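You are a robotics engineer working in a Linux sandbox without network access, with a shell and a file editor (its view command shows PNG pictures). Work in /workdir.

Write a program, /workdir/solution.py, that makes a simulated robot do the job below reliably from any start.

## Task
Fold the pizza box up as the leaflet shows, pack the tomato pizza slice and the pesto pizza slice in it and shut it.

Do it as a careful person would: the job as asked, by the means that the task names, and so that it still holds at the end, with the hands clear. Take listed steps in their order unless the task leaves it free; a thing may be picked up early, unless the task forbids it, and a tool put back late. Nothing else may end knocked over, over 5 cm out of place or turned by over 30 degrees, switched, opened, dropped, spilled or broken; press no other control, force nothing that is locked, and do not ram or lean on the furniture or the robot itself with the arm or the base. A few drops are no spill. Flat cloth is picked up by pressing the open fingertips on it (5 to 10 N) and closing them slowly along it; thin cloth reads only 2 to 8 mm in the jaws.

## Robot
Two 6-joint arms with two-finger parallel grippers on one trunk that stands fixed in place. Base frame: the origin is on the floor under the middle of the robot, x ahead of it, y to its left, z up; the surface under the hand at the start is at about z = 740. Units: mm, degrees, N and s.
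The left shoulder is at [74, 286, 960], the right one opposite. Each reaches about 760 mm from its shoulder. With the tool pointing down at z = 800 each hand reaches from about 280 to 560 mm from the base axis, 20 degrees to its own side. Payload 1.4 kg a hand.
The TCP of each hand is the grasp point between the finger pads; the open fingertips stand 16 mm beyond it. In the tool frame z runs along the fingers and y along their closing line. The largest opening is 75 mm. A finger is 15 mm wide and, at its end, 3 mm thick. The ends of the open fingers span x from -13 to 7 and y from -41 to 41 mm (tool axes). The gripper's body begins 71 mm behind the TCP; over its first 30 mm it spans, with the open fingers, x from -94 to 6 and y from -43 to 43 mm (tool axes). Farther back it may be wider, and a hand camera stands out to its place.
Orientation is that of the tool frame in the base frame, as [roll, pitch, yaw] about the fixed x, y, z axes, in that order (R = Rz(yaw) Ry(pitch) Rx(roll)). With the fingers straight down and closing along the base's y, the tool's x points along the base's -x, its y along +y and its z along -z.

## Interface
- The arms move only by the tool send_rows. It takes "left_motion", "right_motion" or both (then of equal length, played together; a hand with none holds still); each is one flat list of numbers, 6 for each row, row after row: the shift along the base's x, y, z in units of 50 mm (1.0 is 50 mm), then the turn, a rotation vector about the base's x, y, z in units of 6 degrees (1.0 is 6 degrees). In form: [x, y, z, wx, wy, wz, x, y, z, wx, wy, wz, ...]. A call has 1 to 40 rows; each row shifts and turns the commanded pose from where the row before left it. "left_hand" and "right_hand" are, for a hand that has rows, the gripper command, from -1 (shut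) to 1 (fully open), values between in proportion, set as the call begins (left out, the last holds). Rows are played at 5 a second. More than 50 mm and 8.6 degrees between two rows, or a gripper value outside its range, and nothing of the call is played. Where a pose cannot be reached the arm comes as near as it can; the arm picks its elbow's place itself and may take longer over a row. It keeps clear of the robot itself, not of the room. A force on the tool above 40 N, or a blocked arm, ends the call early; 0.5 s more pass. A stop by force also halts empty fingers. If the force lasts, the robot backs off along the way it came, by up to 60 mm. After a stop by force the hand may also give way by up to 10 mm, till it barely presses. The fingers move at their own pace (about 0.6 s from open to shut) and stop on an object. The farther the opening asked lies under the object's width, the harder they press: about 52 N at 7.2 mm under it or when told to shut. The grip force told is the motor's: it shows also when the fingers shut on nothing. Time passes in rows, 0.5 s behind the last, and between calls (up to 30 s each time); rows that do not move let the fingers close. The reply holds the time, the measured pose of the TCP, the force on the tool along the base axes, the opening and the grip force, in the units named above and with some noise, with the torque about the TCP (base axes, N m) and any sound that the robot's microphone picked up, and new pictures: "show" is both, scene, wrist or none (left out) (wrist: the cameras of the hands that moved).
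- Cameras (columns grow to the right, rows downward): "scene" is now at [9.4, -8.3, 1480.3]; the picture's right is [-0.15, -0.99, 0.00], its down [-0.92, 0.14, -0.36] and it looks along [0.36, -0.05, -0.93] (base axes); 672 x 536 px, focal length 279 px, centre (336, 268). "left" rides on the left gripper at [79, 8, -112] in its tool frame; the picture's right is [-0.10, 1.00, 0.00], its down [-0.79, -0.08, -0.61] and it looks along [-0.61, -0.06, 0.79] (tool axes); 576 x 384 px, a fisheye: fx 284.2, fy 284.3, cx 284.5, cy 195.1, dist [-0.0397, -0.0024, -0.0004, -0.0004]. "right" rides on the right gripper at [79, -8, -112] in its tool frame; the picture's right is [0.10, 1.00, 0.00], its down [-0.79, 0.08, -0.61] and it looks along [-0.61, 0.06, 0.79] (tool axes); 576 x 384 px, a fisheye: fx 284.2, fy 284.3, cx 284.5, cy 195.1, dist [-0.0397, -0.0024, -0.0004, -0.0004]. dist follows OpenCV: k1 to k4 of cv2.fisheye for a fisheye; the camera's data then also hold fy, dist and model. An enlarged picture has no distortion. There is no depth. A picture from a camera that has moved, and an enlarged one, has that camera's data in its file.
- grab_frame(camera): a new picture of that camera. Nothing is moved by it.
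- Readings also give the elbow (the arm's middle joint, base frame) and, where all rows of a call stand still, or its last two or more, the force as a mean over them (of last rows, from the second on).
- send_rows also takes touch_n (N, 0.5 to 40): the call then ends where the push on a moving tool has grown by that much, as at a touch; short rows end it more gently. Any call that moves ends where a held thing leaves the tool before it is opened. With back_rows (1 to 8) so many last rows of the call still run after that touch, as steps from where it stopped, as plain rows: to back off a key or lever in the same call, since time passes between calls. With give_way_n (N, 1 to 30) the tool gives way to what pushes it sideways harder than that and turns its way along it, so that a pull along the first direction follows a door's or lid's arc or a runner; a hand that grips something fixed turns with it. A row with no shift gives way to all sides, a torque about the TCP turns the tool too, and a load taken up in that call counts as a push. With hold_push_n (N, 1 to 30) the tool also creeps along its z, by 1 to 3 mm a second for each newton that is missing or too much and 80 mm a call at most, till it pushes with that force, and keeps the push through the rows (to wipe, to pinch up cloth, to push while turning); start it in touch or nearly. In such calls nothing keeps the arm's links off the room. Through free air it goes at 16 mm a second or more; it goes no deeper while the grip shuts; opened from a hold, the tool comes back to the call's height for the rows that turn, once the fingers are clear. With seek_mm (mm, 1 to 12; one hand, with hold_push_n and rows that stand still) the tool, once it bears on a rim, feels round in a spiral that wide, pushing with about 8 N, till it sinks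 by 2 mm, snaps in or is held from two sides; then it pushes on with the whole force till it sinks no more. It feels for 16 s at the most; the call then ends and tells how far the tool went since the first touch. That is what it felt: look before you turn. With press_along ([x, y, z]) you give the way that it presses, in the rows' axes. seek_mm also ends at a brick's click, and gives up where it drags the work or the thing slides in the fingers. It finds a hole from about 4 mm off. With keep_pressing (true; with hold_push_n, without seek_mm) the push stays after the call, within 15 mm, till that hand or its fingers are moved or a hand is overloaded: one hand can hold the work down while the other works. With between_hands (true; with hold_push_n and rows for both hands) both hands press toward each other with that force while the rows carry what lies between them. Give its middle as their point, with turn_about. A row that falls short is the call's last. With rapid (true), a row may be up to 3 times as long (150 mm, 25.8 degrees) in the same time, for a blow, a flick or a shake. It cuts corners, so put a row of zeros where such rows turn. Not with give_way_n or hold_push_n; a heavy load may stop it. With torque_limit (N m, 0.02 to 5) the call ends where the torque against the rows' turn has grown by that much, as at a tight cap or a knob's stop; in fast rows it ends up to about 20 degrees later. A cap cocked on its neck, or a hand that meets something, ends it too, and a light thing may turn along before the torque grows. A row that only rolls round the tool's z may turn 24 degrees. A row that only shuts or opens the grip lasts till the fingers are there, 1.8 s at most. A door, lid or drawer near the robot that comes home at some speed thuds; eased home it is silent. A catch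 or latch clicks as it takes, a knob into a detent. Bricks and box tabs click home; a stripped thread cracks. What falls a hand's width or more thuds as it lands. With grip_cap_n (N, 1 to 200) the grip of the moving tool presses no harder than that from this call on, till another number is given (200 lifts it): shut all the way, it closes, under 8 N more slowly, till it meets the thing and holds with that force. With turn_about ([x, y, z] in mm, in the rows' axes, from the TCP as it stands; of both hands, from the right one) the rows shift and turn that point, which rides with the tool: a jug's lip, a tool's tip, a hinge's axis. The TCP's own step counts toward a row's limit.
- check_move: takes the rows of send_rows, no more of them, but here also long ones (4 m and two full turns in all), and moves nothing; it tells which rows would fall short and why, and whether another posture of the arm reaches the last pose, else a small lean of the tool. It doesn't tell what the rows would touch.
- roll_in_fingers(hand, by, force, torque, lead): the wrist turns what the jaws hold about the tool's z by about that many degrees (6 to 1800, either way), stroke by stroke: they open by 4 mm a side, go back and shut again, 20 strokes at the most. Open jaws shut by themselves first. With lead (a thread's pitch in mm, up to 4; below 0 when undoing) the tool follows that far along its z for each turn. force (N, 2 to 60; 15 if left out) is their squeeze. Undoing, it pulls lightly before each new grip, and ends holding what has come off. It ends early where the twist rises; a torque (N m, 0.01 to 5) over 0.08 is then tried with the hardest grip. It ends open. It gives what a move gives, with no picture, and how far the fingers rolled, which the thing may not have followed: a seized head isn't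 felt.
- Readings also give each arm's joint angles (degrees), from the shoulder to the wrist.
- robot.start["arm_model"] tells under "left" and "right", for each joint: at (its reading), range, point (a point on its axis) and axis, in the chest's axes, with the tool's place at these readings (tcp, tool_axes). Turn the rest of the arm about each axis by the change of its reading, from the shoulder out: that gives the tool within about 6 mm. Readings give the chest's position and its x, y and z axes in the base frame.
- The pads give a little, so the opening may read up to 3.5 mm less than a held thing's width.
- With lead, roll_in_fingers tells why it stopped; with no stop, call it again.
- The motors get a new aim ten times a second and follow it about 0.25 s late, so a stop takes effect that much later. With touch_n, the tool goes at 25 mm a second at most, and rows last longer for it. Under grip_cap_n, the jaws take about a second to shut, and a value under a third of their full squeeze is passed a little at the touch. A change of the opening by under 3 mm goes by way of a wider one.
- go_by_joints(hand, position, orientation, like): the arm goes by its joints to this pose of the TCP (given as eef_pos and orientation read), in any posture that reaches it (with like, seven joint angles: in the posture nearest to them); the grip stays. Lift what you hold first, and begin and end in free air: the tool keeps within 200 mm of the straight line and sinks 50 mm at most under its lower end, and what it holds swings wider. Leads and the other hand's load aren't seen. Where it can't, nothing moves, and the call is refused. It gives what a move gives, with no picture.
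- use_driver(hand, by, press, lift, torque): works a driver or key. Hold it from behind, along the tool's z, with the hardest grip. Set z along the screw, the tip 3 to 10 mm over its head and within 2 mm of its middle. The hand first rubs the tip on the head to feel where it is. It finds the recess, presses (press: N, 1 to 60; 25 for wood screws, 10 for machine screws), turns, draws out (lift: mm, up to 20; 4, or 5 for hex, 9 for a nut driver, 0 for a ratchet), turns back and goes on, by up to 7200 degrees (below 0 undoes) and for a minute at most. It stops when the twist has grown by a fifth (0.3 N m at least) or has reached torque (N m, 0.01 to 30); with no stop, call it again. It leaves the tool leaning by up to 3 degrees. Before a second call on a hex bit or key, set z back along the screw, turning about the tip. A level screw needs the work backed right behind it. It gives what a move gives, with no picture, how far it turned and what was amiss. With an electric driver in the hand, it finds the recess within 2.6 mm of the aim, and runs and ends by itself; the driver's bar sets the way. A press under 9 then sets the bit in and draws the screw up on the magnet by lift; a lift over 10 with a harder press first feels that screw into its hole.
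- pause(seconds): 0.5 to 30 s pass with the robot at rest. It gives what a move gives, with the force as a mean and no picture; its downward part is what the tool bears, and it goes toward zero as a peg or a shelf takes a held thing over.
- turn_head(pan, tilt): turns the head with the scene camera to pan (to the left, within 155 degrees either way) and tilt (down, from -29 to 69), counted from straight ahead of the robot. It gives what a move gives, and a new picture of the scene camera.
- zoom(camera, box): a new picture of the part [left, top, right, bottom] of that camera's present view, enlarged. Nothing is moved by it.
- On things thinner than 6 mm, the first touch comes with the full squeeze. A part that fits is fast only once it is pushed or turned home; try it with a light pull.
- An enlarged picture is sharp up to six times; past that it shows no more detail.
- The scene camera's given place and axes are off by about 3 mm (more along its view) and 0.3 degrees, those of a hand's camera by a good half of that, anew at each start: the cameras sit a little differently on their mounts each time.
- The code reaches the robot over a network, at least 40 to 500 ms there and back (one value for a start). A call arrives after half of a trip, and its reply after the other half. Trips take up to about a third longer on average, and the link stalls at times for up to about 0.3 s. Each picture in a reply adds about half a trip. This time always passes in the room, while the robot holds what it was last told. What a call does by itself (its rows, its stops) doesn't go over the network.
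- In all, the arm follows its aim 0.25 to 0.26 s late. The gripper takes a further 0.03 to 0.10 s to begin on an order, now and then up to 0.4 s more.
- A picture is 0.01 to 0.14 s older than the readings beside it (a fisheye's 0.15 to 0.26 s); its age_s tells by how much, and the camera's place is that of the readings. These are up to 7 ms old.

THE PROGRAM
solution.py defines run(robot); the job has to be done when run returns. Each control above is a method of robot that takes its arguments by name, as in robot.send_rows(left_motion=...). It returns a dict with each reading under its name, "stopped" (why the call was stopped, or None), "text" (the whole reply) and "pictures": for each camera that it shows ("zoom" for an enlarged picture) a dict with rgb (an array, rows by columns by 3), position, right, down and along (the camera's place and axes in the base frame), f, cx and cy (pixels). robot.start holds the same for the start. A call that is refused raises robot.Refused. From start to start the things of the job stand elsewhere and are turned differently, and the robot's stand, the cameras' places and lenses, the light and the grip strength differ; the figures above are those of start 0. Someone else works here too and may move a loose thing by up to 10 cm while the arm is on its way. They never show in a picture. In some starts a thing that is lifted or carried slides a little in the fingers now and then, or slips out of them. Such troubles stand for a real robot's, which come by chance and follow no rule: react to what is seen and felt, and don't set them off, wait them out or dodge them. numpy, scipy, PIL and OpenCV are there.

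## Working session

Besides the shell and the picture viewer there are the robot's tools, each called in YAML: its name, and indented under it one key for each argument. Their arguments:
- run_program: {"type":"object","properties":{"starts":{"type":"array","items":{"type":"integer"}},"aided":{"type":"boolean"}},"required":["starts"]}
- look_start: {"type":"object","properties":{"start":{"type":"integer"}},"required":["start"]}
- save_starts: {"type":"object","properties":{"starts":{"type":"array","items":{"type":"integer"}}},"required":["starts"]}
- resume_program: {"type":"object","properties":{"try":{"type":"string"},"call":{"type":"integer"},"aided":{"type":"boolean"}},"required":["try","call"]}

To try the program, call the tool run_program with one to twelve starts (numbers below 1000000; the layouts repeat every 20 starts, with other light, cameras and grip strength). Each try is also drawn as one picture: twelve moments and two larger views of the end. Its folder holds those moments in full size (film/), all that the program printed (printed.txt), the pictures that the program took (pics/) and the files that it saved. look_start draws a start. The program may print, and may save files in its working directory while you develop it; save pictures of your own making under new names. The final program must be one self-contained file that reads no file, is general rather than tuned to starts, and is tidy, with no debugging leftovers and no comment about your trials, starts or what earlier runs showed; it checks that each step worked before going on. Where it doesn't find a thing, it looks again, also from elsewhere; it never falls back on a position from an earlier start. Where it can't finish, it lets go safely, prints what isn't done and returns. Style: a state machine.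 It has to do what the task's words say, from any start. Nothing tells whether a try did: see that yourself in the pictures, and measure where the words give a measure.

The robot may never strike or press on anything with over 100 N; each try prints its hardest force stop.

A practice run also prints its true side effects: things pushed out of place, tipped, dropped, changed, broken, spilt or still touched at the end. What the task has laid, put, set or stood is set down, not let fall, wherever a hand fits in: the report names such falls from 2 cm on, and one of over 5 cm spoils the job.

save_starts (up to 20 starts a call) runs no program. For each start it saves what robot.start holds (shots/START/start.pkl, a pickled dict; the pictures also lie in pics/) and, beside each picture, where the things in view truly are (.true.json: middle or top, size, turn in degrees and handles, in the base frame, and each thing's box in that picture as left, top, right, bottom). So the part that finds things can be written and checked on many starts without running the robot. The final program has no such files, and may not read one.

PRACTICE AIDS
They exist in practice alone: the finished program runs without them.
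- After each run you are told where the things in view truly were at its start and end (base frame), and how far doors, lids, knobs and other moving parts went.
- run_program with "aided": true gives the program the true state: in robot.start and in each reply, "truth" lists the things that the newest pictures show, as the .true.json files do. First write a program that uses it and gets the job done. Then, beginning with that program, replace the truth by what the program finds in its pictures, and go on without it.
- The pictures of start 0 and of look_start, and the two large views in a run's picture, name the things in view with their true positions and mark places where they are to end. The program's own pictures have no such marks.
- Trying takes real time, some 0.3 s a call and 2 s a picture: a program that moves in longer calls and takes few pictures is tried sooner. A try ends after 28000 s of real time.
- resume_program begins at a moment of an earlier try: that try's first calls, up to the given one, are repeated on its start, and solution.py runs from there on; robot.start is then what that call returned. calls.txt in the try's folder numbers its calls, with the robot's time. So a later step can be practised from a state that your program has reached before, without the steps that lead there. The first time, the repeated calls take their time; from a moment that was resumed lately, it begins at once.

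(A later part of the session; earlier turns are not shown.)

run_program:
  starts: [7,15,12]
  aided: true

```text
start 7: the program ran to its end; ended at 274 s after 123 calls; force stops 5, the hardest at 40 N; side effects: none; picture: runs/076_start7/film.png
truly, at the start (base frame, mm): pizza box middle [251.0, 49.0, 741.0], turned -23.0 degrees; tomato pizza slice middle [309.0, -332.0, 763.0], turned 17.0 degrees; pizza box inside top [251.0, 51.0, 743.0], turned -23.0 degrees; pesto pizza slice middle [286.0, -235.0, 763.0], turned 10.0 degrees; serving board middle [297.0, -283.0, 746.0], turned 14.0 degrees; pizza box lid flap middle [367.0, 327.0, 741.0], turned to 0.0 degrees (shut 90.0, open 0.0); pizza box left lid wing middle [247.0, 276.0, 741.0], turned to 0.0 degrees (shut 90.0, open 0.0); pizza box lid middle [330.0, 238.0, 741.0], turned to 0.0 degrees (shut 90.0, open 0.0); pizza box right front ear middle [301.0, -87.0, 741.0], turned to 0.0 degrees (shut 90.0, open 0.0); pizza box right lid wing middle [415.0, 206.0, 741.0], turned to 0.0 degrees (shut 90.0, open 0.0); pizza box inner wall middle [193.0, -88.0, 741.0], turned to 0.0 degrees (shut 90.0, open 0.0); pizza box left back ear middle [199.0, 184.0, 741.0], turned to 0.0 degrees (shut 90.0, open 0.0); pizza box wall top middle [201.0, -68.0, 741.0], turned to 0.0 degrees (shut 90.0, open 0.0); pizza box back wall middle [291.0, 146.0, 741.0], turned to -0.0 degrees (shut 90.0, open 0.0); pizza box front wall middle [210.0, -48.0, 741.0], turned to -0.0 degrees (shut 90.0, open 0.0); pizza box right side middle [343.0, 10.0, 741.0], turned to 0.0 degrees (shut 90.0, open 0.0)
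truly, at the end (base frame, mm): pizza box middle [363.0, 101.0, 742.0], turned -2.0 degrees; tomato pizza slice middle [309.0, -332.0, 763.0], turned 17.0 degrees; pizza box inside top [363.0, 103.0, 743.0], turned -2.0 degrees; pesto pizza slice middle [286.0, -235.0, 763.0], turned 10.0 degrees; pizza box left lid wing middle [280.0, 312.0, 743.0], turned to 5.0 degrees (shut 90.0, open 0.0); pizza box lid middle [371.0, 306.0, 741.0], turned to 0.1 degrees (shut 90.0, open 0.0); pizza box left back ear middle [267.0, 209.0, 742.0], turned to 0.4 degrees (shut 90.0, open 0.0); pizza box lid flap middle [374.0, 402.0, 742.0], turned to 0.6 degrees (shut 90.0, open 0.0); pizza box back wall middle [367.0, 206.0, 742.0], turned to -0.1 degrees (shut 90.0, open 0.0); pizza box right lid wing middle [462.0, 305.0, 742.0], turned to 3.0 degrees (shut 90.0, open 0.0); pizza box right back ear middle [467.0, 202.0, 742.0], turned to 0.4 degrees (shut 90.0, open 0.0); pizza box left side middle [263.0, 105.0, 742.0], turned to 0.4 degrees (shut 90.0, open 0.0); pizza box right side middle [463.0, 97.0, 742.0], turned to 0.6 degrees (shut 90.0, open 0.0); serving board middle [297.0, -283.0, 746.0], turned 14.0 degrees; pizza box left front ear middle [260.0, -1.0, 742.0], turned to 0.0 degrees (shut 90.0, open 0.0); pizza box front wall middle [359.0, -4.0, 742.0], turned to 0.3 degrees (shut 90.0, open 0.0)
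truly, parts that move: pizza box lid flap turns from 90 (shut) to 0 (open) degrees: 0 at the start, 0 to 0.7 on the way, 0.6 at the end; pizza box left lid wing turns from 90 (shut) to 0 (open) degrees: 0 at the start, 0 to 19 on the way, 5 at the end; pizza box lid turns from 90 (shut) to 0 (open) degrees: 0 at the start, -0.2 to 0.2 on the way, 0.1 at the end; pizza box right front ear turns from 90 (shut) to 0 (open) degrees: 0 at the start, 0 to 0 on the way, 0 at the end; pizza box right lid wing turns from 90 (shut) to 0 (open) degrees: 0 at the start, 0 to 18.6 on the way, 3 at the end; pizza box inner wall turns from 90 (shut) to 0 (open) degrees: 0 at the start, 0 to 0 on the way, -0 at the end; pizza box left back ear turns from 90 (shut) to 0 (open) degrees: 0 at the start, 0 to 0.4 on the way, 0.4 at the end; pizza box wall top turns from 90 (shut) to 0 (open) degrees: 0 at the start, 0 to 0 on the way, -0 at the end

start 15: the program ran to its end; ended at 419 s after 146 calls; force stops 0; side effects: none; picture: runs/076_start15/film.png
truly, at the start (base frame, mm): pizza box middle [342.0, 265.0, 741.0], turned -7.0 degrees; tomato pizza slice middle [589.0, -79.0, 763.0], turned 75.0 degrees; pizza box inside top [342.0, 267.0, 743.0], turned -7.0 degrees; pesto pizza slice middle [494.0, -47.0, 763.0], turned 68.0 degrees; pizza box left side middle [242.0, 277.0, 741.0], turned to 0.0 degrees (shut 90.0, open 0.0); pizza box front wall middle [330.0, 161.0, 741.0], turned to -0.0 degrees (shut 90.0, open 0.0); pizza box left front ear middle [230.0, 171.0, 741.0], turned to 0.0 degrees (shut 90.0, open 0.0); pizza box wall top middle [327.0, 139.0, 741.0], turned to 0.0 degrees (shut 90.0, open 0.0); pizza box back wall middle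 [354.0, 370.0, 741.0], turned to -0.0 degrees (shut 90.0, open 0.0); pizza box inner wall middle [325.0, 118.0, 741.0], turned to 0.0 degrees (shut 90.0, open 0.0); pizza box right side middle [441.0, 254.0, 741.0], turned to 0.0 degrees (shut 90.0, open 0.0); pizza box left back ear middle [254.0, 380.0, 741.0], turned to 0.0 degrees (shut 90.0, open 0.0); pizza box right front ear middle [429.0, 149.0, 741.0], turned to 0.0 degrees (shut 90.0, open 0.0); pizza box right back ear middle [453.0, 358.0, 741.0], turned to 0.0 degrees (shut 90.0, open 0.0); pizza box lid middle [365.0, 469.0, 741.0], turned to 0.0 degrees (shut 90.0, open 0.0); pizza box left lid wing middle [275.0, 482.0, 741.0], turned to 0.0 degrees (shut 90.0, open 0.0)
truly, at the end (base frame, mm): pizza box middle [361.0, 98.0, 742.0], turned -6.0 degrees; tomato pizza slice middle [601.0, -85.0, 763.0], turned 73.0 degrees; pizza box inside top [361.0, 99.0, 743.0], turned -6.0 degrees; pesto pizza slice middle [507.0, -51.0, 763.0], turned 66.0 degrees; pizza box left lid wing middle [293.0, 314.0, 743.0], turned to 6.1 degrees (shut 90.0, open 0.0); pizza box lid middle [383.0, 302.0, 741.0], turned to 0.1 degrees (shut 90.0, open 0.0); pizza box left back ear middle [273.0, 212.0, 742.0], turned to 0.3 degrees (shut 90.0, open 0.0); pizza box lid flap middle [393.0, 397.0, 742.0], turned to 0.5 degrees (shut 90.0, open 0.0); pizza box back wall middle [372.0, 202.0, 742.0], turned to -0.2 degrees (shut 90.0, open 0.0); pizza box right lid wing middle [474.0, 295.0, 742.0], turned to 3.5 degrees (shut 90.0, open 0.0); pizza box right back ear middle [471.0, 191.0, 742.0], turned to 0.4 degrees (shut 90.0, open 0.0); pizza box left side middle [261.0, 109.0, 742.0], turned to 0.3 degrees (shut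 90.0, open 0.0); pizza box right side middle [460.0, 87.0, 742.0], turned to 0.6 degrees (shut 90.0, open 0.0); pizza box left front ear middle [250.0, 3.0, 742.0], turned to 0.3 degrees (shut 90.0, open 0.0); beaker ring middle [357.0, -689.0, 748.0], turned -82.0 degrees; pizza box front wall middle [350.0, -7.0, 742.0], turned to 0.2 degrees (shut 90.0, open 0.0)
truly, parts that move: pizza box left side turns from 90 (shut) to 0 (open) degrees: 0 at the start, 0 to 0.4 on the way, 0.3 at the end; pizza box front wall turns from 90 (shut) to 0 (open) degrees: -0 at the start, -0 to 0.2 on the way, 0.2 at the end; pizza box left front ear turns from 90 (shut) to 0 (open) degrees: 0 at the start, 0 to 0.3 on the way, 0.3 at the end; pizza box wall top turns from 90 (shut) to 0 (open) degrees: 0 at the start, 0 to 0 on the way, -0 at the end; pizza box back wall turns from 90 (shut) to 0 (open) degrees: -0 at the start, -0.4 to 0.1 on the way, -0.2 at the end; pizza box inner wall turns from 90 (shut) to 0 (open) degrees: 0 at the start, 0 to 0 on the way, -0 at the end; pizza box right side turns from 90 (shut) to 0 (open) degrees: 0 at the start, 0 to 0.7 on the way, 0.6 at the end; pizza box left back ear turns from 90 (shut) to 0 (open) degrees: 0 at the start, 0 to 0.4 on the way, 0.3 at the end

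start 12: the program ran to its end; ended at 530 s after 199 calls; force stops 1, the hardest at 40 N; side effects: none; picture: runs/076_start12/film.png
truly, at the start (base frame, mm): pizza box middle [413.0, 233.0, 741.0], turned -30.0 degrees; tomato pizza slice middle [512.0, -158.0, 763.0], turned -128.0 degrees; pizza box inside top [414.0, 234.0, 743.0], turned -30.0 degrees; pesto pizza slice middle [587.0, -223.0, 763.0], turned -135.0 degrees; pizza box inner wall middle [339.0, 104.0, 741.0], turned to 0.0 degrees (shut 90.0, open 0.0); pizza box wall top middle [350.0, 122.0, 741.0], turned to 0.0 degrees (shut 90.0, open 0.0); pizza box front wall middle [360.0, 141.0, 741.0], turned to -0.0 degrees (shut 90.0, open 0.0); pizza box left front ear middle [273.0, 190.0, 741.0], turned to 0.0 degrees (shut 90.0, open 0.0); pizza box right front ear middle [447.0, 91.0, 741.0], turned to 0.0 degrees (shut 90.0, open 0.0); pizza box left side middle [326.0, 283.0, 741.0], turned to 0.0 degrees (shut 90.0, open 0.0); pizza box right side middle [500.0, 183.0, 741.0], turned to 0.0 degrees (shut 90.0, open 0.0); pizza box back wall middle [465.0, 324.0, 741.0], turned to -0.0 degrees (shut 90.0, open 0.0); slim beaker middle [450.0, -690.0, 796.0], turned -90.0 degrees; pizza box left back ear middle [378.0, 373.0, 741.0], turned to 0.0 degrees (shut 90.0, open 0.0); beaker ring middle [307.0, -739.0, 748.0], turned -82.0 degrees; pizza box right back ear middle [551.0, 274.0, 741.0], turned to 0.0 degrees (shut 90.0, open 0.0)
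truly, at the end (base frame, mm): pizza box middle [364.0, 79.0, 742.0], turned -6.0 degrees; tomato pizza slice middle [512.0, -158.0, 763.0], turned -128.0 degrees; pizza box inside top [364.0, 81.0, 743.0], turned -6.0 degrees; pesto pizza slice middle [587.0, -223.0, 763.0], turned -135.0 degrees; pizza box left lid wing middle [296.0, 296.0, 743.0], turned to 6.4 degrees (shut 90.0, open 0.0); pizza box lid middle [386.0, 283.0, 741.0], turned to 0.1 degrees (shut 90.0, open 0.0); pizza box left back ear middle [276.0, 194.0, 742.0], turned to 0.4 degrees (shut 90.0, open 0.0); pizza box lid flap middle [397.0, 378.0, 742.0], turned to 0.4 degrees (shut 90.0, open 0.0); pizza box back wall middle [375.0, 184.0, 742.0], turned to -0.1 degrees (shut 90.0, open 0.0); pizza box right lid wing middle [477.0, 276.0, 742.0], turned to 3.2 degrees (shut 90.0, open 0.0); pizza box right back ear middle [474.0, 172.0, 742.0], turned to 0.7 degrees (shut 90.0, open 0.0); pizza box left side middle [264.0, 90.0, 742.0], turned to 0.3 degrees (shut 90.0, open 0.0); pizza box right side middle [463.0, 68.0, 742.0], turned to 0.6 degrees (shut 90.0, open 0.0); pizza box left front ear middle [253.0, -15.0, 742.0], turned to 0.0 degrees (shut 90.0, open 0.0); pizza box front wall middle [352.0, -25.0, 742.0], turned to 0.2 degrees (shut 90.0, open 0.0); beaker ring middle [307.0, -739.0, 748.0], turned -82.0 degrees
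truly, parts that move: pizza box inner wall turns from 90 (shut) to 0 (open) degrees: 0 at the start, 0 to 0 on the way, -0 at the end; pizza box wall top turns from 90 (shut) to 0 (open) degrees: 0 at the start, 0 to 0 on the way, -0 at the end; pizza box front wall turns from 90 (shut) to 0 (open) degrees: -0 at the start, -0 to 0.3 on the way, 0.2 at the end; pizza box left front ear turns from 90 (shut) to 0 (open) degrees: 0 at the start, 0 to 0 on the way, 0 at the end; pizza box right front ear turns from 90 (shut) to 0 (open) degrees: 0 at the start, 0 to 0 on the way, 0 at the end; pizza box left side turns from 90 (shut) to 0 (open) degrees: 0 at the start, 0 to 0.4 on the way, 0.3 at the end; pizza box right side turns from 90 (shut) to 0 (open) degrees: 0 at the start, 0 to 0.7 on the way, 0.6 at the end; pizza box back wall turns from 90 (shut) to 0 (open) degrees: -0 at the start, -0.2 to 0.2 on the way, -0.1 at the end
```

```bash
cd /workdir; for s in 7 15 12; do echo == $s; grep " X " runs/076_start$s/log.txt | cut -c1-220; done; sh V 075_start14 283 340 front,top,inner | grep -v "^ LOOK" | sed 's/ l\[[^]]*\] w[0-9.]* g[0-9]* F\[[^]]*\]//' | cut -c1-120; sh L 075_start14 | head -20
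```

```text
== 7
31 X wing+ (-1, 0) B OK  sq r-3.5 w62.1 g16 a0.9 | r0.6 w62.0 g15 a9.9 T r0.7 w61.9 g23 a9.9 | r2.3 w61.5 g22 a13.7 | r4.4 w61.5 g19 a18.6
35 X trouble the arm stopped: stopped in row 6 (left hand): the force on the tool passed its limit at 40 N (the readings are from after the stop); the commanded pose is now the measured one
44 X trouble the arm stopped: stopped in row 5 (left hand): the force on the tool passed its limit at 40 N (the readings are from after the stop); the commanded pose is now the measured one
53 X trouble the arm stopped: stopped in row 5 (left hand): the force on the tool passed its limit at 40 N (the readings are from after the stop); the commanded pose is now the measured one
80 X wing- (1, 0) A BAD sq r-1.5 w48.8 g16 a1.2 | r3.0 w48.2 g14 a8.9 | r4.5 w48.1 g13 a12.2 P r4.7 w48.0 g11 a12.5 | r6.3 w45.3 g0 a0.2
98 X wing- (1, 0) E OK  sq r-1.6 w48.0 g16 a0.7 | r3.1 w47.3 g14 a8.8 T r2.6 w47.5 g18 a8.8 | r3.0 w47.1 g16 a9.6 | r4.6 w47.0 g17 a12.2 | r6.1 w46.6 g16 a15.0 | r7.7 w46.2 g17 a17.7
110 X trouble the arm stopped: stopped in row 1 (left hand): the force on the tool passed its limit at 40 N (the readings are from after the stop); the commanded pose is now the measured one
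119 X trouble the arm stopped: stopped in row 3 (left hand): the force on the tool passed its limit at 40 N (the readings are from after the stop); the commanded pose is now the measured one
== 15
31 X wing+ (1, 0) B OK  sq r-3.7 w63.8 g15 a0.6 | r-0.2 w63.4 g13 a8.6 T r-0.2 w63.2 g21 a8.7 | r2.1 w63.0 g20 a13.3 | r4.0 w62.6 g18 a17.5
46 X wing+ (1, 0) C OK  sq r-3.8 w64.0 g16 a5.1 | r-0.1 w63.9 g14 a13.5 T r0.4 w63.6 g21 a13.8 | r1.9 w62.9 g19 a18.4
61 X wing+ (1, 0) E OK  sq r-3.5 w64.5 g16 a3.9 | r0.1 w64.1 g14 a12.2 T r-0.3 w63.6 g16 a12.0 | r1.9 w63.5 g17 a17.2
75 X wing+ (1, 0) A OK  sq r-3.7 w64.2 g16 a4.1 | r0.4 w63.9 g14 a13.5 | r2.5 w63.4 g12 a17.9
95 X wing- (1, 0) A BAD sq r-2.1 w45.5 g16 a0.7 | r2.8 w45.3 g13 a8.7 | r4.4 w45.1 g12 a12.0 P r4.4 w44.9 g11 a11.7 | r5.7 w34.7 g0 a0.3
113 X wing- (1, 0) E OK  sq r-2.2 w46.5 g11 a0.8 | r2.1 w46.4 g16 a7.5 T r1.8 w46.4 g16 a7.8 | r3.4 w46.0 g17 a10.9 | r5.3 w45.9 g16 a14.4 | r6.7 w45.7 g16 a16.4 | r7.2 w45.5 g16 a16.3
130 X wing- (1, 0) C OK  sq r-2.3 w46.4 g11 a2.5 | r1.8 w46.0 g9 a9.1 T r1.8 w46.1 g22 a9.2 | r4.3 w45.8 g20 a13.1 | r5.9 w45.8 g19 a15.9 | r7.7 w45.4 g18 a19.1
146 X wing- (1, 0) B OK  sq r-2.3 w47.1 g14 a4.3 | r1.8 w46.8 g12 a11.2 T r2.0 w46.6 g21 a12.0 | r3.6 w46.5 g20 a15.1 | r5.7 w46.3 g18 a18.7
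== 12
37 X wing+ (1, 0) B BAD sq r-3.9 w56.8 g14 a0.6 | r-0.1 w56.2 g13 a8.4 T r-0.0 w56.6 g20 a8.4 | r1.8 w56.3 g19 a12.0 | r2.3 w38.2 g0 a0.2
68 X wing+ (1, 0) C BAD sq r-3.7 w61.4 g14 a1.0 | r-0.1 w61.0 g13 a8.8 T r0.1 w61.0 g19 a9.0 | r2.0 w60.5 g18 a13.6 | r1.4 w33.7 g0 a0.3
89 X wing+ (1, 0) E BAD sq r-3.7 w64.7 g14 a1.1 | r0.0 w64.4 g13 a9.8 T r-0.9 w64.0 g18 a8.0 | r-1.5 w45.3 g3 a0.1
107 X wing+ (1, 0) A BAD sq r-4.1 w57.7 g11 a0.6 | r-0.4 w57.2 g9 a8.3 | r2.1 w56.8 g13 a13.1 P r2.2 w56.4 g12 a13.1 | r3.8 w56.0 g11 a16.4 P r3.8 w56.1 g10 a16.3 | r4.6 w38.7 g0 a3.7
140 X wing- (1, 0) A BAD sq r-1.9 w55.6 g11 a0.6 | r1.5 w55.1 g14 a7.2 | r2.7 w55.1 g14 a10.6 P r2.7 w54.8 g12 a10.6 | r4.7 w54.6 g12 a14.0 P r4.8 w54.4 g10 a13.9 | r5.5 w33.9 g0 a0.2
166 X wing- (1, 0) E BAD sq r-1.8 w55.2 g11 a0.3 | r2.0 w55.1 g10 a7.7 T r1.9 w55.3 g20 a8.1 | r3.0 w54.4 g18 a11.1 | r5.1 w54.8 g17 a15.2 | r5.3 w35.5 g0 a2.8
178 X trouble the arm stopped: stopped in row 2 (left hand): the force on the tool passed its limit at 40 N (the readings are from after the stop); the commanded pose is now the measured one
199 X wing- (1, 0) B OK  sq r-1.8 w48.5 g12 a4.3 | r2.2 w48.0 g11 a11.2 T r2.3 w48.1 g19 a11.5 | r3.8 w47.8 g18 a14.6 | r5.9 w47.2 g19 a18.5
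284 travel T(360,112,1,-6,0) front=52 inner=65 top=56
285 press_down T(360,112,1,-6,0) front=52 inner=65 top=56
286 press_down T(360,112,0,-6,0) front=52 inner=65 top=56
287 travel r[-4 -97 68] w74.6 g0 F[0 2 -1] T(360,112,0,-6,0) front=52 inner=65 top=56
288 roll_front r[0 -89 34] w74.6 g0 F[0 1 -1] T(360,112,0,-6,0) front=52 inner=65 top=56
289 roll_front r[1 -82 40] w74.6 g0 F[0 1 -1] T(360,112,0,-6,0) front=52 inner=65 top=56
290 roll_front r[1 -75 45] w74.7 g0 F[0 1 -2] T(360,112,0,-6,0) front=54 inner=65 top=56
291 roll_front r[0 -70 46] w74.7 g0 F[0 2 -2] T(360,112,0,-6,0) front=60 inner=65 top=56
292 roll_front r[0 -70 45] w62.0 g0 F[0 3 0] T(360,112,0,-6,0) front=72 inner=65 top=56
293 roll_front r[-2 -69 43] w49.4 g0 F[0 3 0] T(360,112,0,-6,0) front=81 inner=65 top=56
294 roll_front r[-2 -71 41] w36.6 g2 F[0 4 0] T(360,112,0,-6,0) front=89 inner=65 top=56
295 roll_front r[0 -73 39] w33.4 g1 F[0 4 -3] T(360,112,0,-6,0) front=90 inner=65 top=56
296 roll_front r[-1 -73 34] w30.6 g1 F[0 4 -4] T(360,112,0,-6,0) front=90 inner=65 top=56
297 roll_front r[0 -75 25] w31.6 g20 F[0 3 -3] T(360,112,0,-6,0) front=80 inner=108 top=23
298 roll_front r[1 -77 23] w30.4 g13 F[0 3 -2] T(360,112,0,-6,0) front=83 inner=115 top=21
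299 roll_front r[1 -77 21] w29.6 g11 F[0 3 -2] T(360,112,0,-6,0) front=84 inner=113 top=26
300 roll_front r[-2 -82 13] w33.9 g31 F[0 1 -3] T(360,112,2,-6,0) front=70 inner=107 top=18
301 roll_front r[-1 -81 11] w33.1 g54 F[0 1 -3] T(361,114,0,-6,0) front=71 inner=110 top=15
302 roll_front r[0 -82 9] w33.1 g54 F[0 2 -11] T(361,114,0,-6,0) front=71 inner=110 top=15
303 roll_front r[-1 -81 10] w33.1 g54 F[0 2 -2] T(361,114,0,-6,0) front=71 inner=110 top=15
304 roll_front r[-1 -82 10] w33.1 g54 F[0 1 -3] T(361,114,0,-6,0) front=70 inner=110 top=15
305 roll_front r[-1 -82 11] w33.1 g54 F[0 1 -2] T(361,114,0,-6,0) front=70 inner=110 top=15
306 roll_front r[-1 -84 7] w33.2 g54 F[0 1 -20] T(361,114,0,-6,0) front=69 inner=111 top=15
307 roll_front r[0 -83 9] w33.2 g54 F[0 1 -10] T(361,114,0,-6,0) front=69 inner=111 top=15
308 roll_front r[0 -83 10] w33.2 g54 F[0 1 -4] T(361,114,0,-6,0) front=69 inner=111 top=15
309 roll_front r[0 -82 10] w65.9 g0 F[0 -1 1] T(361,114,0,-6,0) front=52 inner=67 top=30
310 rise r[1 -79 104] w65.9 g0 F[0 -1 1] T(361,114,0,-6,0) front=52 inner=67 top=31
311 let_go r[1 -78 104] w65.9 g0 F[0 -1 1] T(361,114,0,-6,0) front=52 inner=67 top=31
312 let_go r[1 -78 104] w65.9 g0 F[0 -1 1] T(362,115,0,-6,0) front=52 inner=67 top=31
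313 let_go r[1 -78 104] w65.9 g0 F[0 -1 1] T(363,120,0,-6,0) front=52 inner=67 top=31
314 let_go r[1 -78 105] w65.9 g0 F[0 -1 1] T(363,121,0,-6,0) front=52 inner=67 top=31
315 let_go r[1 -78 105] w65.9 g0 F[0 -1 1] T(363,121,0,-6,0) front=52 inner=67 top=31
316 let_go r[1 -78 105] w65.9 g0 F[0 -1 1] T(363,121,0,-6,0) front=52 inner=67 top=31
317 let_go r[1 -78 105] w65.9 g0 F[0 -1 1] T(363,121,0,-6,0) front=52 inner=67 top=31
318 let_go r[1 -78 105] w65.9 g0 F[0 -1 1] T(363,121,0,-6,0) front=52 inner=67 top=31
319 let_go r[1 -78 105] w65.9 g0 F[0 -1 1] T(363,121,0,-6,0) front=52 inner=67 top=31
320 let_go r[1 -78 105] w65.9 g0 F[0 -1 1] T(363,121,0,-6,0) front=52 inner=67 top=31
321 let_go r[1 -78 105] w65.9 g0 F[0 -1 1] T(363,121,0,-6,0) front=52 inner=67 top=31
322 let_go r[1 -78 105] w65.9 g0 F[0 -1 1] T(363,121,0,-6,0) front=52 inner=67 top=31
 NOTE 300 stopped in row 6 (right hand): the held thing left the tool
310 TROUBLE in front_wall [front_wall:1903, roll_front:1477, check_front:1486] the front wall has not stayed rolled in
316 == recover t=1002 T(363,121,0,-6,0) d(-2,-4,1) inner 56/67 top 42/31
316 TROUBLE in survey [call:1956, call:67, _answer:53] it found no way there; nothing moved
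322 == recover t=1012 T(363,121,0,-6,0) d(-2,-4,1) inner 56/67 top 42/31
322 TROUBLE in survey [call:1956, call:67, _answer:53] it found no way there; nothing moved
322 == recover t=1012 T(363,121,0,-6,0) d(-2,-4,1) inner 56/67 top 42/31
322 TROUBLE in survey [call:1956, call:67, _answer:53] it found no way there; nothing moved
322 == recover t=1012 T(363,121,0,-6,0) d(-2,-4,1) inner 56/67 top 42/31
322 TROUBLE in survey [call:1956, call:67, _answer:53] it found no way there; nothing moved
322 == recover t=1012 T(363,121,0,-6,0) d(-2,-4,1) inner 56/67 top 42/31
322 TROUBLE in survey [call:1956, call:67, _answer:53] it found no way there; nothing moved
322 == recover t=1012 T(363,121,0,-6,0) d(-2,-4,1) inner 56/67 top 42/31
322 TROUBLE in survey [call:1956, call:67, _answer:53] it found no way there; nothing moved
```

```bash
cd /workdir; sh V 076_start7 32 46 wing | cut -c1-120; sh V 076_start7 104 120 wing | cut -c1-120;  sh V 076_start12 174 179 wing | cut -c1-120; grep -h "TROUBLE\|NOTE.*stopped" runs/073_start*/log.txt | cut -c1-110 | head -40
```

```text
32 travel l[77 208 47] w75.0 g0 F[0 0 0] T(330,95,1,-5,0) wing+=3
 LOOK left 134/135 d(-0,2,-1)
33 xtrial l[77 209 9] w75.0 g0 F[0 0 0] T(330,95,1,-5,0) wing+=3
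 LOOK left 117/125 d(1,1,-0)
34 xtrial l[75 211 0] w74.5 g0 F[-1 0 -14] T(330,95,1,-5,0) wing+=3
35 xtrial l[74 208 2] w62.1 g0 F[-3 0 -19] T(331,95,1,-5,0) wing+=3
36 let_go l[74 208 2] w64.5 g0 F[0 -1 0] T(331,95,1,-5,0) wing+=3
37 let_go l[74 209 1] w75.0 g0 F[0 -1 1] T(331,95,1,-5,0) wing+=3
38 let_go l[75 212 9] w75.0 g0 F[0 0 3] T(331,95,1,-5,0) wing+=3
39 let_go l[77 215 54] w75.0 g0 F[0 0 2] T(331,95,1,-5,0) wing+=3
40 travel l[78 215 59] w75.0 g0 F[0 0 1] T(331,95,1,-5,0) wing+=3
41 travel l[77 210 46] w75.0 g0 F[0 0 -1] T(331,95,1,-5,0) wing+=3
 LOOK left 133/134 d(-0,1,-0)
42 xtrial l[76 209 8] w75.0 g0 F[0 -1 -1] T(331,95,1,-5,0) wing+=3
 LOOK left 121/126 d(-1,1,-0)
43 xtrial l[75 211 -1] w74.5 g0 F[-1 0 -15] T(331,95,1,-5,0) wing+=3
44 xtrial l[74 208 1] w64.6 g0 F[-3 0 -19] T(332,94,1,-5,0) wing+=3
45 let_go l[74 208 1] w66.5 g0 F[0 -1 0] T(332,94,1,-5,0) wing+=3
46 let_go l[72 208 1] w74.4 g0 F[0 -1 -1] T(332,94,1,-5,0) wing+=3
104 xtrial l[-90 211 0] w50.7 g15 F[2 0 -20] T(358,103,1,-2,0) wing+=3 wing-=3
105 xtrial l[-89 213 2] w50.4 g13 F[1 0 -20] T(358,103,1,-2,0) wing+=3 wing-=11
106 xtrial l[-90 213 2] w50.4 g17 F[0 0 -24] T(358,103,1,-2,0) wing+=3 wing-=11
107 xtrial l[-89 212 3] w50.3 g17 F[0 0 -24] T(358,103,1,-2,0) wing+=3 wing-=14
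108 xtrial l[-88 213 5] w49.8 g16 F[0 0 -25] T(358,103,1,-2,0) wing+=3 wing-=19
109 xtrial l[-87 211 1] w50.4 g20 F[3 -1 -19] T(359,103,1,-2,0) wing+=3 wing-=5
110 xtrial l[-97 210 2] w56.9 g0 F[1 -2 -16] T(364,102,1,-2,0) wing+=3 wing-=5
111 let_go l[-95 210 2] w56.8 g0 F[0 0 0] T(364,102,1,-2,0) wing+=3 wing-=5
112 let_go l[-97 210 2] w70.6 g0 F[0 -1 -2] T(365,101,1,-2,0) wing+=3 wing-=5
113 let_go l[-89 213 14] w70.8 g0 F[-1 0 4] T(365,101,1,-2,0) wing+=3 wing-=5
114 let_go l[-82 217 60] w70.8 g0 F[-1 0 5] T(365,101,1,-2,0) wing+=3 wing-=5
115 travel l[-89 215 62] w70.8 g0 F[0 0 1] T(365,101,1,-2,0) wing+=3 wing-=5
116 travel l[-80 210 45] w75.0 g0 F[0 0 -1] T(365,101,1,-2,0) wing+=3 wing-=5
 LOOK left 118/122 d(-2,4,0) wing- 0/5
117 xtrial l[-80 210 7] w75.0 g0 F[0 0 -2] T(365,101,1,-2,0) wing+=3 wing-=5
 LOOK left 103/115 d(-2,3,0) wing- 0/5
118 xtrial l[-85 210 0] w74.5 g0 F[-3 -1 -16] T(365,101,1,-2,0) wing+=3 wing-=5
119 xtrial l[-87 207 1] w66.0 g0 F[-3 0 -19] T(362,101,1,-2,0) wing+=3 wing-=5
120 let_go l[-87 207 0] w67.0 g0 F[0 -1 -1] T(362,101,1,-2,0) wing+=3 wing-=5
174 xtrial l[-83 209 2] w53.9 g19 F[1 1 -25] T(355,85,1,-6,0) wing+=3 wing-=11
175 xtrial l[-84 210 2] w54.1 g18 F[1 2 -25] T(355,85,1,-6,0) wing+=3 wing-=14
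176 xtrial l[-83 210 3] w53.8 g19 F[2 1 -26] T(355,85,1,-6,0) wing+=3 wing-=18
177 xtrial l[-82 209 0] w53.4 g18 F[4 0 -18] T(355,85,1,-6,0) wing+=3 wing-=4
178 xtrial l[-91 206 3] w67.3 g0 F[2 0 -9] T(358,84,1,-6,0) wing+=3 wing-=4
179 let_go l[-89 206 3] w67.3 g0 F[0 0 0] T(358,84,1,-6,0) wing+=3 wing-=4
  NOTE 92 stopped in row 3 (left hand): the arm was blocked (hand on something outside); the commanded pose is
  NOTE 106 stopped in row 5 (left hand): the arm was blocked (hand on something outside); the commanded pose i
  NOTE 275 stopped in row 2 (right hand): the force on the tool passed its limit at 40 N (the readings are fro
275 TROUBLE in front_wall ['front_wall:1893', 'roll_front:1472'] the arm stopped: stopped in row 2 (right hand
300 TROUBLE in front_wall ['shift:2013', 'shift_box:1225', 'look:1102'] the left camera does not show the box 
  NOTE 303 stopped in row 10 (right hand): the held thing left the tool; the commanded pose is now the measure
311 TROUBLE in front_wall ['shift_box:1221', 'approach:1112', 'look:1102'] the left camera does not show the b
320 TROUBLE in front_wall ['shift_box:1221', 'approach:1112', 'look:1102'] the left camera does not show the b
325 TROUBLE in front_wall ['front_wall:1893', 'roll_front:1450', 'arrange:1200'] no place is found for the box
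330 TROUBLE in front_wall ['front_wall:1893', 'roll_front:1450', 'arrange:1200'] no place is found for the box
335 TROUBLE in front_wall ['front_wall:1893', 'roll_front:1450', 'arrange:1200'] no place is found for the box
  NOTE 279 stopped in row 5 (left hand): the force on the tool passed its limit at 40 N (the readings are from
  NOTE 293 stopped in row 4 (left hand): the force on the tool passed its limit at 40 N (the readings are from
  NOTE 342 stopped in row 3 (left hand): the force on the tool passed its limit at 40 N (the readings are from
347 TROUBLE in lid_edges ['stroke:1356', 'approach:1112', 'travel:1067'] the arm fell short of a pose
  NOTE 367 stopped in row 5 (left hand): the force on the tool passed its limit at 40 N (the readings are from
  NOTE 395 stopped in row 5 (left hand): the force on the tool passed its limit at 40 N (the readings are from
  NOTE 403 stopped in row 5 (left hand): the force on the tool passed its limit at 40 N (the readings are from
  NOTE 411 stopped in row 5 (left hand): the force on the tool passed its limit at 40 N (the readings are from
  NOTE 476 stopped in row 3 (left hand): the force on the tool passed its limit at 40 N (the readings are from
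629 TROUBLE in packing ['pack:1799', 'hover_over:1737', 'follow_slice:1692'] the tomato slice is not where it 
648 TROUBLE in packing ['packing:1907', 'find_slices:1671'] a slice is not found
663 TROUBLE in packing ['packing:1907', 'find_slices:1671'] a slice is not found
678 TROUBLE in packing ['packing:1907', 'find_slices:1671'] a slice is not found
693 TROUBLE in packing ['packing:1907', 'find_slices:1671'] a slice is not found
708 TROUBLE in packing ['packing:1907', 'find_slices:1671'] a slice is not found
723 TROUBLE in packing ['packing:1907', 'find_slices:1671'] a slice is not found
  NOTE 34 stopped in row 3 (left hand): the force on the tool passed its limit at 40 N (the readings are from 
  NOTE 95 stopped in row 3 (left hand): the arm was blocked (hand on something outside); the commanded pose is
274 TROUBLE in front_wall ['front_wall:1893', 'roll_front:1475', 'check_front:1484'] the front wall has not st
308 TROUBLE in front_wall ['front_wall:1893', 'roll_front:1475', 'check_front:1484'] the front wall has not st
342 TROUBLE in front_wall ['front_wall:1893', 'roll_front:1475', 'check_front:1484'] the front wall has not st
382 TROUBLE in front_wall ['front_wall:1893', 'roll_front:1475', 'check_front:1484'] the front wall has not st
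416 TROUBLE in front_wall ['front_wall:1893', 'roll_front:1475', 'check_front:1484'] the front wall has not st
450 TROUBLE in front_wall ['front_wall:1893', 'roll_front:1475', 'check_front:1484'] the front wall has not st
484 TROUBLE in front_wall ['front_wall:1893', 'roll_front:1475', 'check_front:1484'] the front wall has not st
  NOTE 58 stopped in row 6 (left hand): the arm was blocked (hand on something outside); the commanded pose is
  NOTE 115 stopped in row 4 (left hand): the force on the tool passed its limit at 40 N (the readings are from
  NOTE 143 stopped in row 2 (left hand): the force on the tool passed its limit at 40 N (the readings are from
  NOTE 353 stopped in row 5 (left hand): the force on the tool passed its limit at 40 N (the readings are from
```

```bash
cd /workdir; ls; ls dev t runs | head -120; wc -l src/*
```

```text
L
S
V
b.sh
dev
dev_v1
geo.py
m.png
mk.py
mont.py
pics
rect.py
runs
shots
solution.py
src
src_v1
src_v2
src_v3
src_v4
src_v5
start0
t
dev:
dbg.py
e1.py
e2.py
e3.py
e4.py
extra.py
lib0.py
map.py
model.py
off.py
r1.py
sl.py
t1.py
t2.py
t3.py
t4.py
t5.py
t6.py
t7.py
t8.py
t9.py
tf.py
trace.py
track0.py
w1.py
x1.py
y1.py
y2.py
y3.py
z1.py
z2.py
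z3.py
z4.py
z5.py
z6.py
z7.py
z8.py
z9.py
zc.py
zlib.py
zs.py
zv.py

runs:
002_start6
003_start6
004_start6
005_start6
006_start6
006_start9
007_start6
008_start6
009_start6
010_start6
011_start6
012_start6
013_start6
014_start6
015_start6
016_start6
017_start6
018_start6
019_start6
020_start6
021_start6
022_start6
023_start6
024_start6
025_start6
026_start6
027_start6
028_start6
029_start6
030_start6
031_start6
032_start6
033_start6
034_start6
035_start6
036_start6
037_start6
038_start6
039_start13
039_start17
039_start2
039_start6
040_start17
041_start6
042_start6
043_start6
044_start6
045_start6
046_start6
047_start6
048_start6
049_start6
050_start6
051_start6
052_start6
053_start6
054_start6
055_start17
055_start6
056_start11
056_start13
056_start16
056_start17
056_start19
056_start6
057_start16
057_start6
058_start6
059_start6
060_start6
061_start6
062_start6
063_start6
064_start6
065_start6
   99 src/a_geometry.py
   97 src/b_blank.py
  193 src/c_arm.py
  400 src/d_sight.py
   60 src/e_room.py
   50 src/e_slices.py
  206 src/f_motion.py
  132 src/g_places.py
  258 src/h_folds.py
  126 src/i_lid.py
  175 src/j_pack.py
  119 src/k_job.py
 1915 total
```

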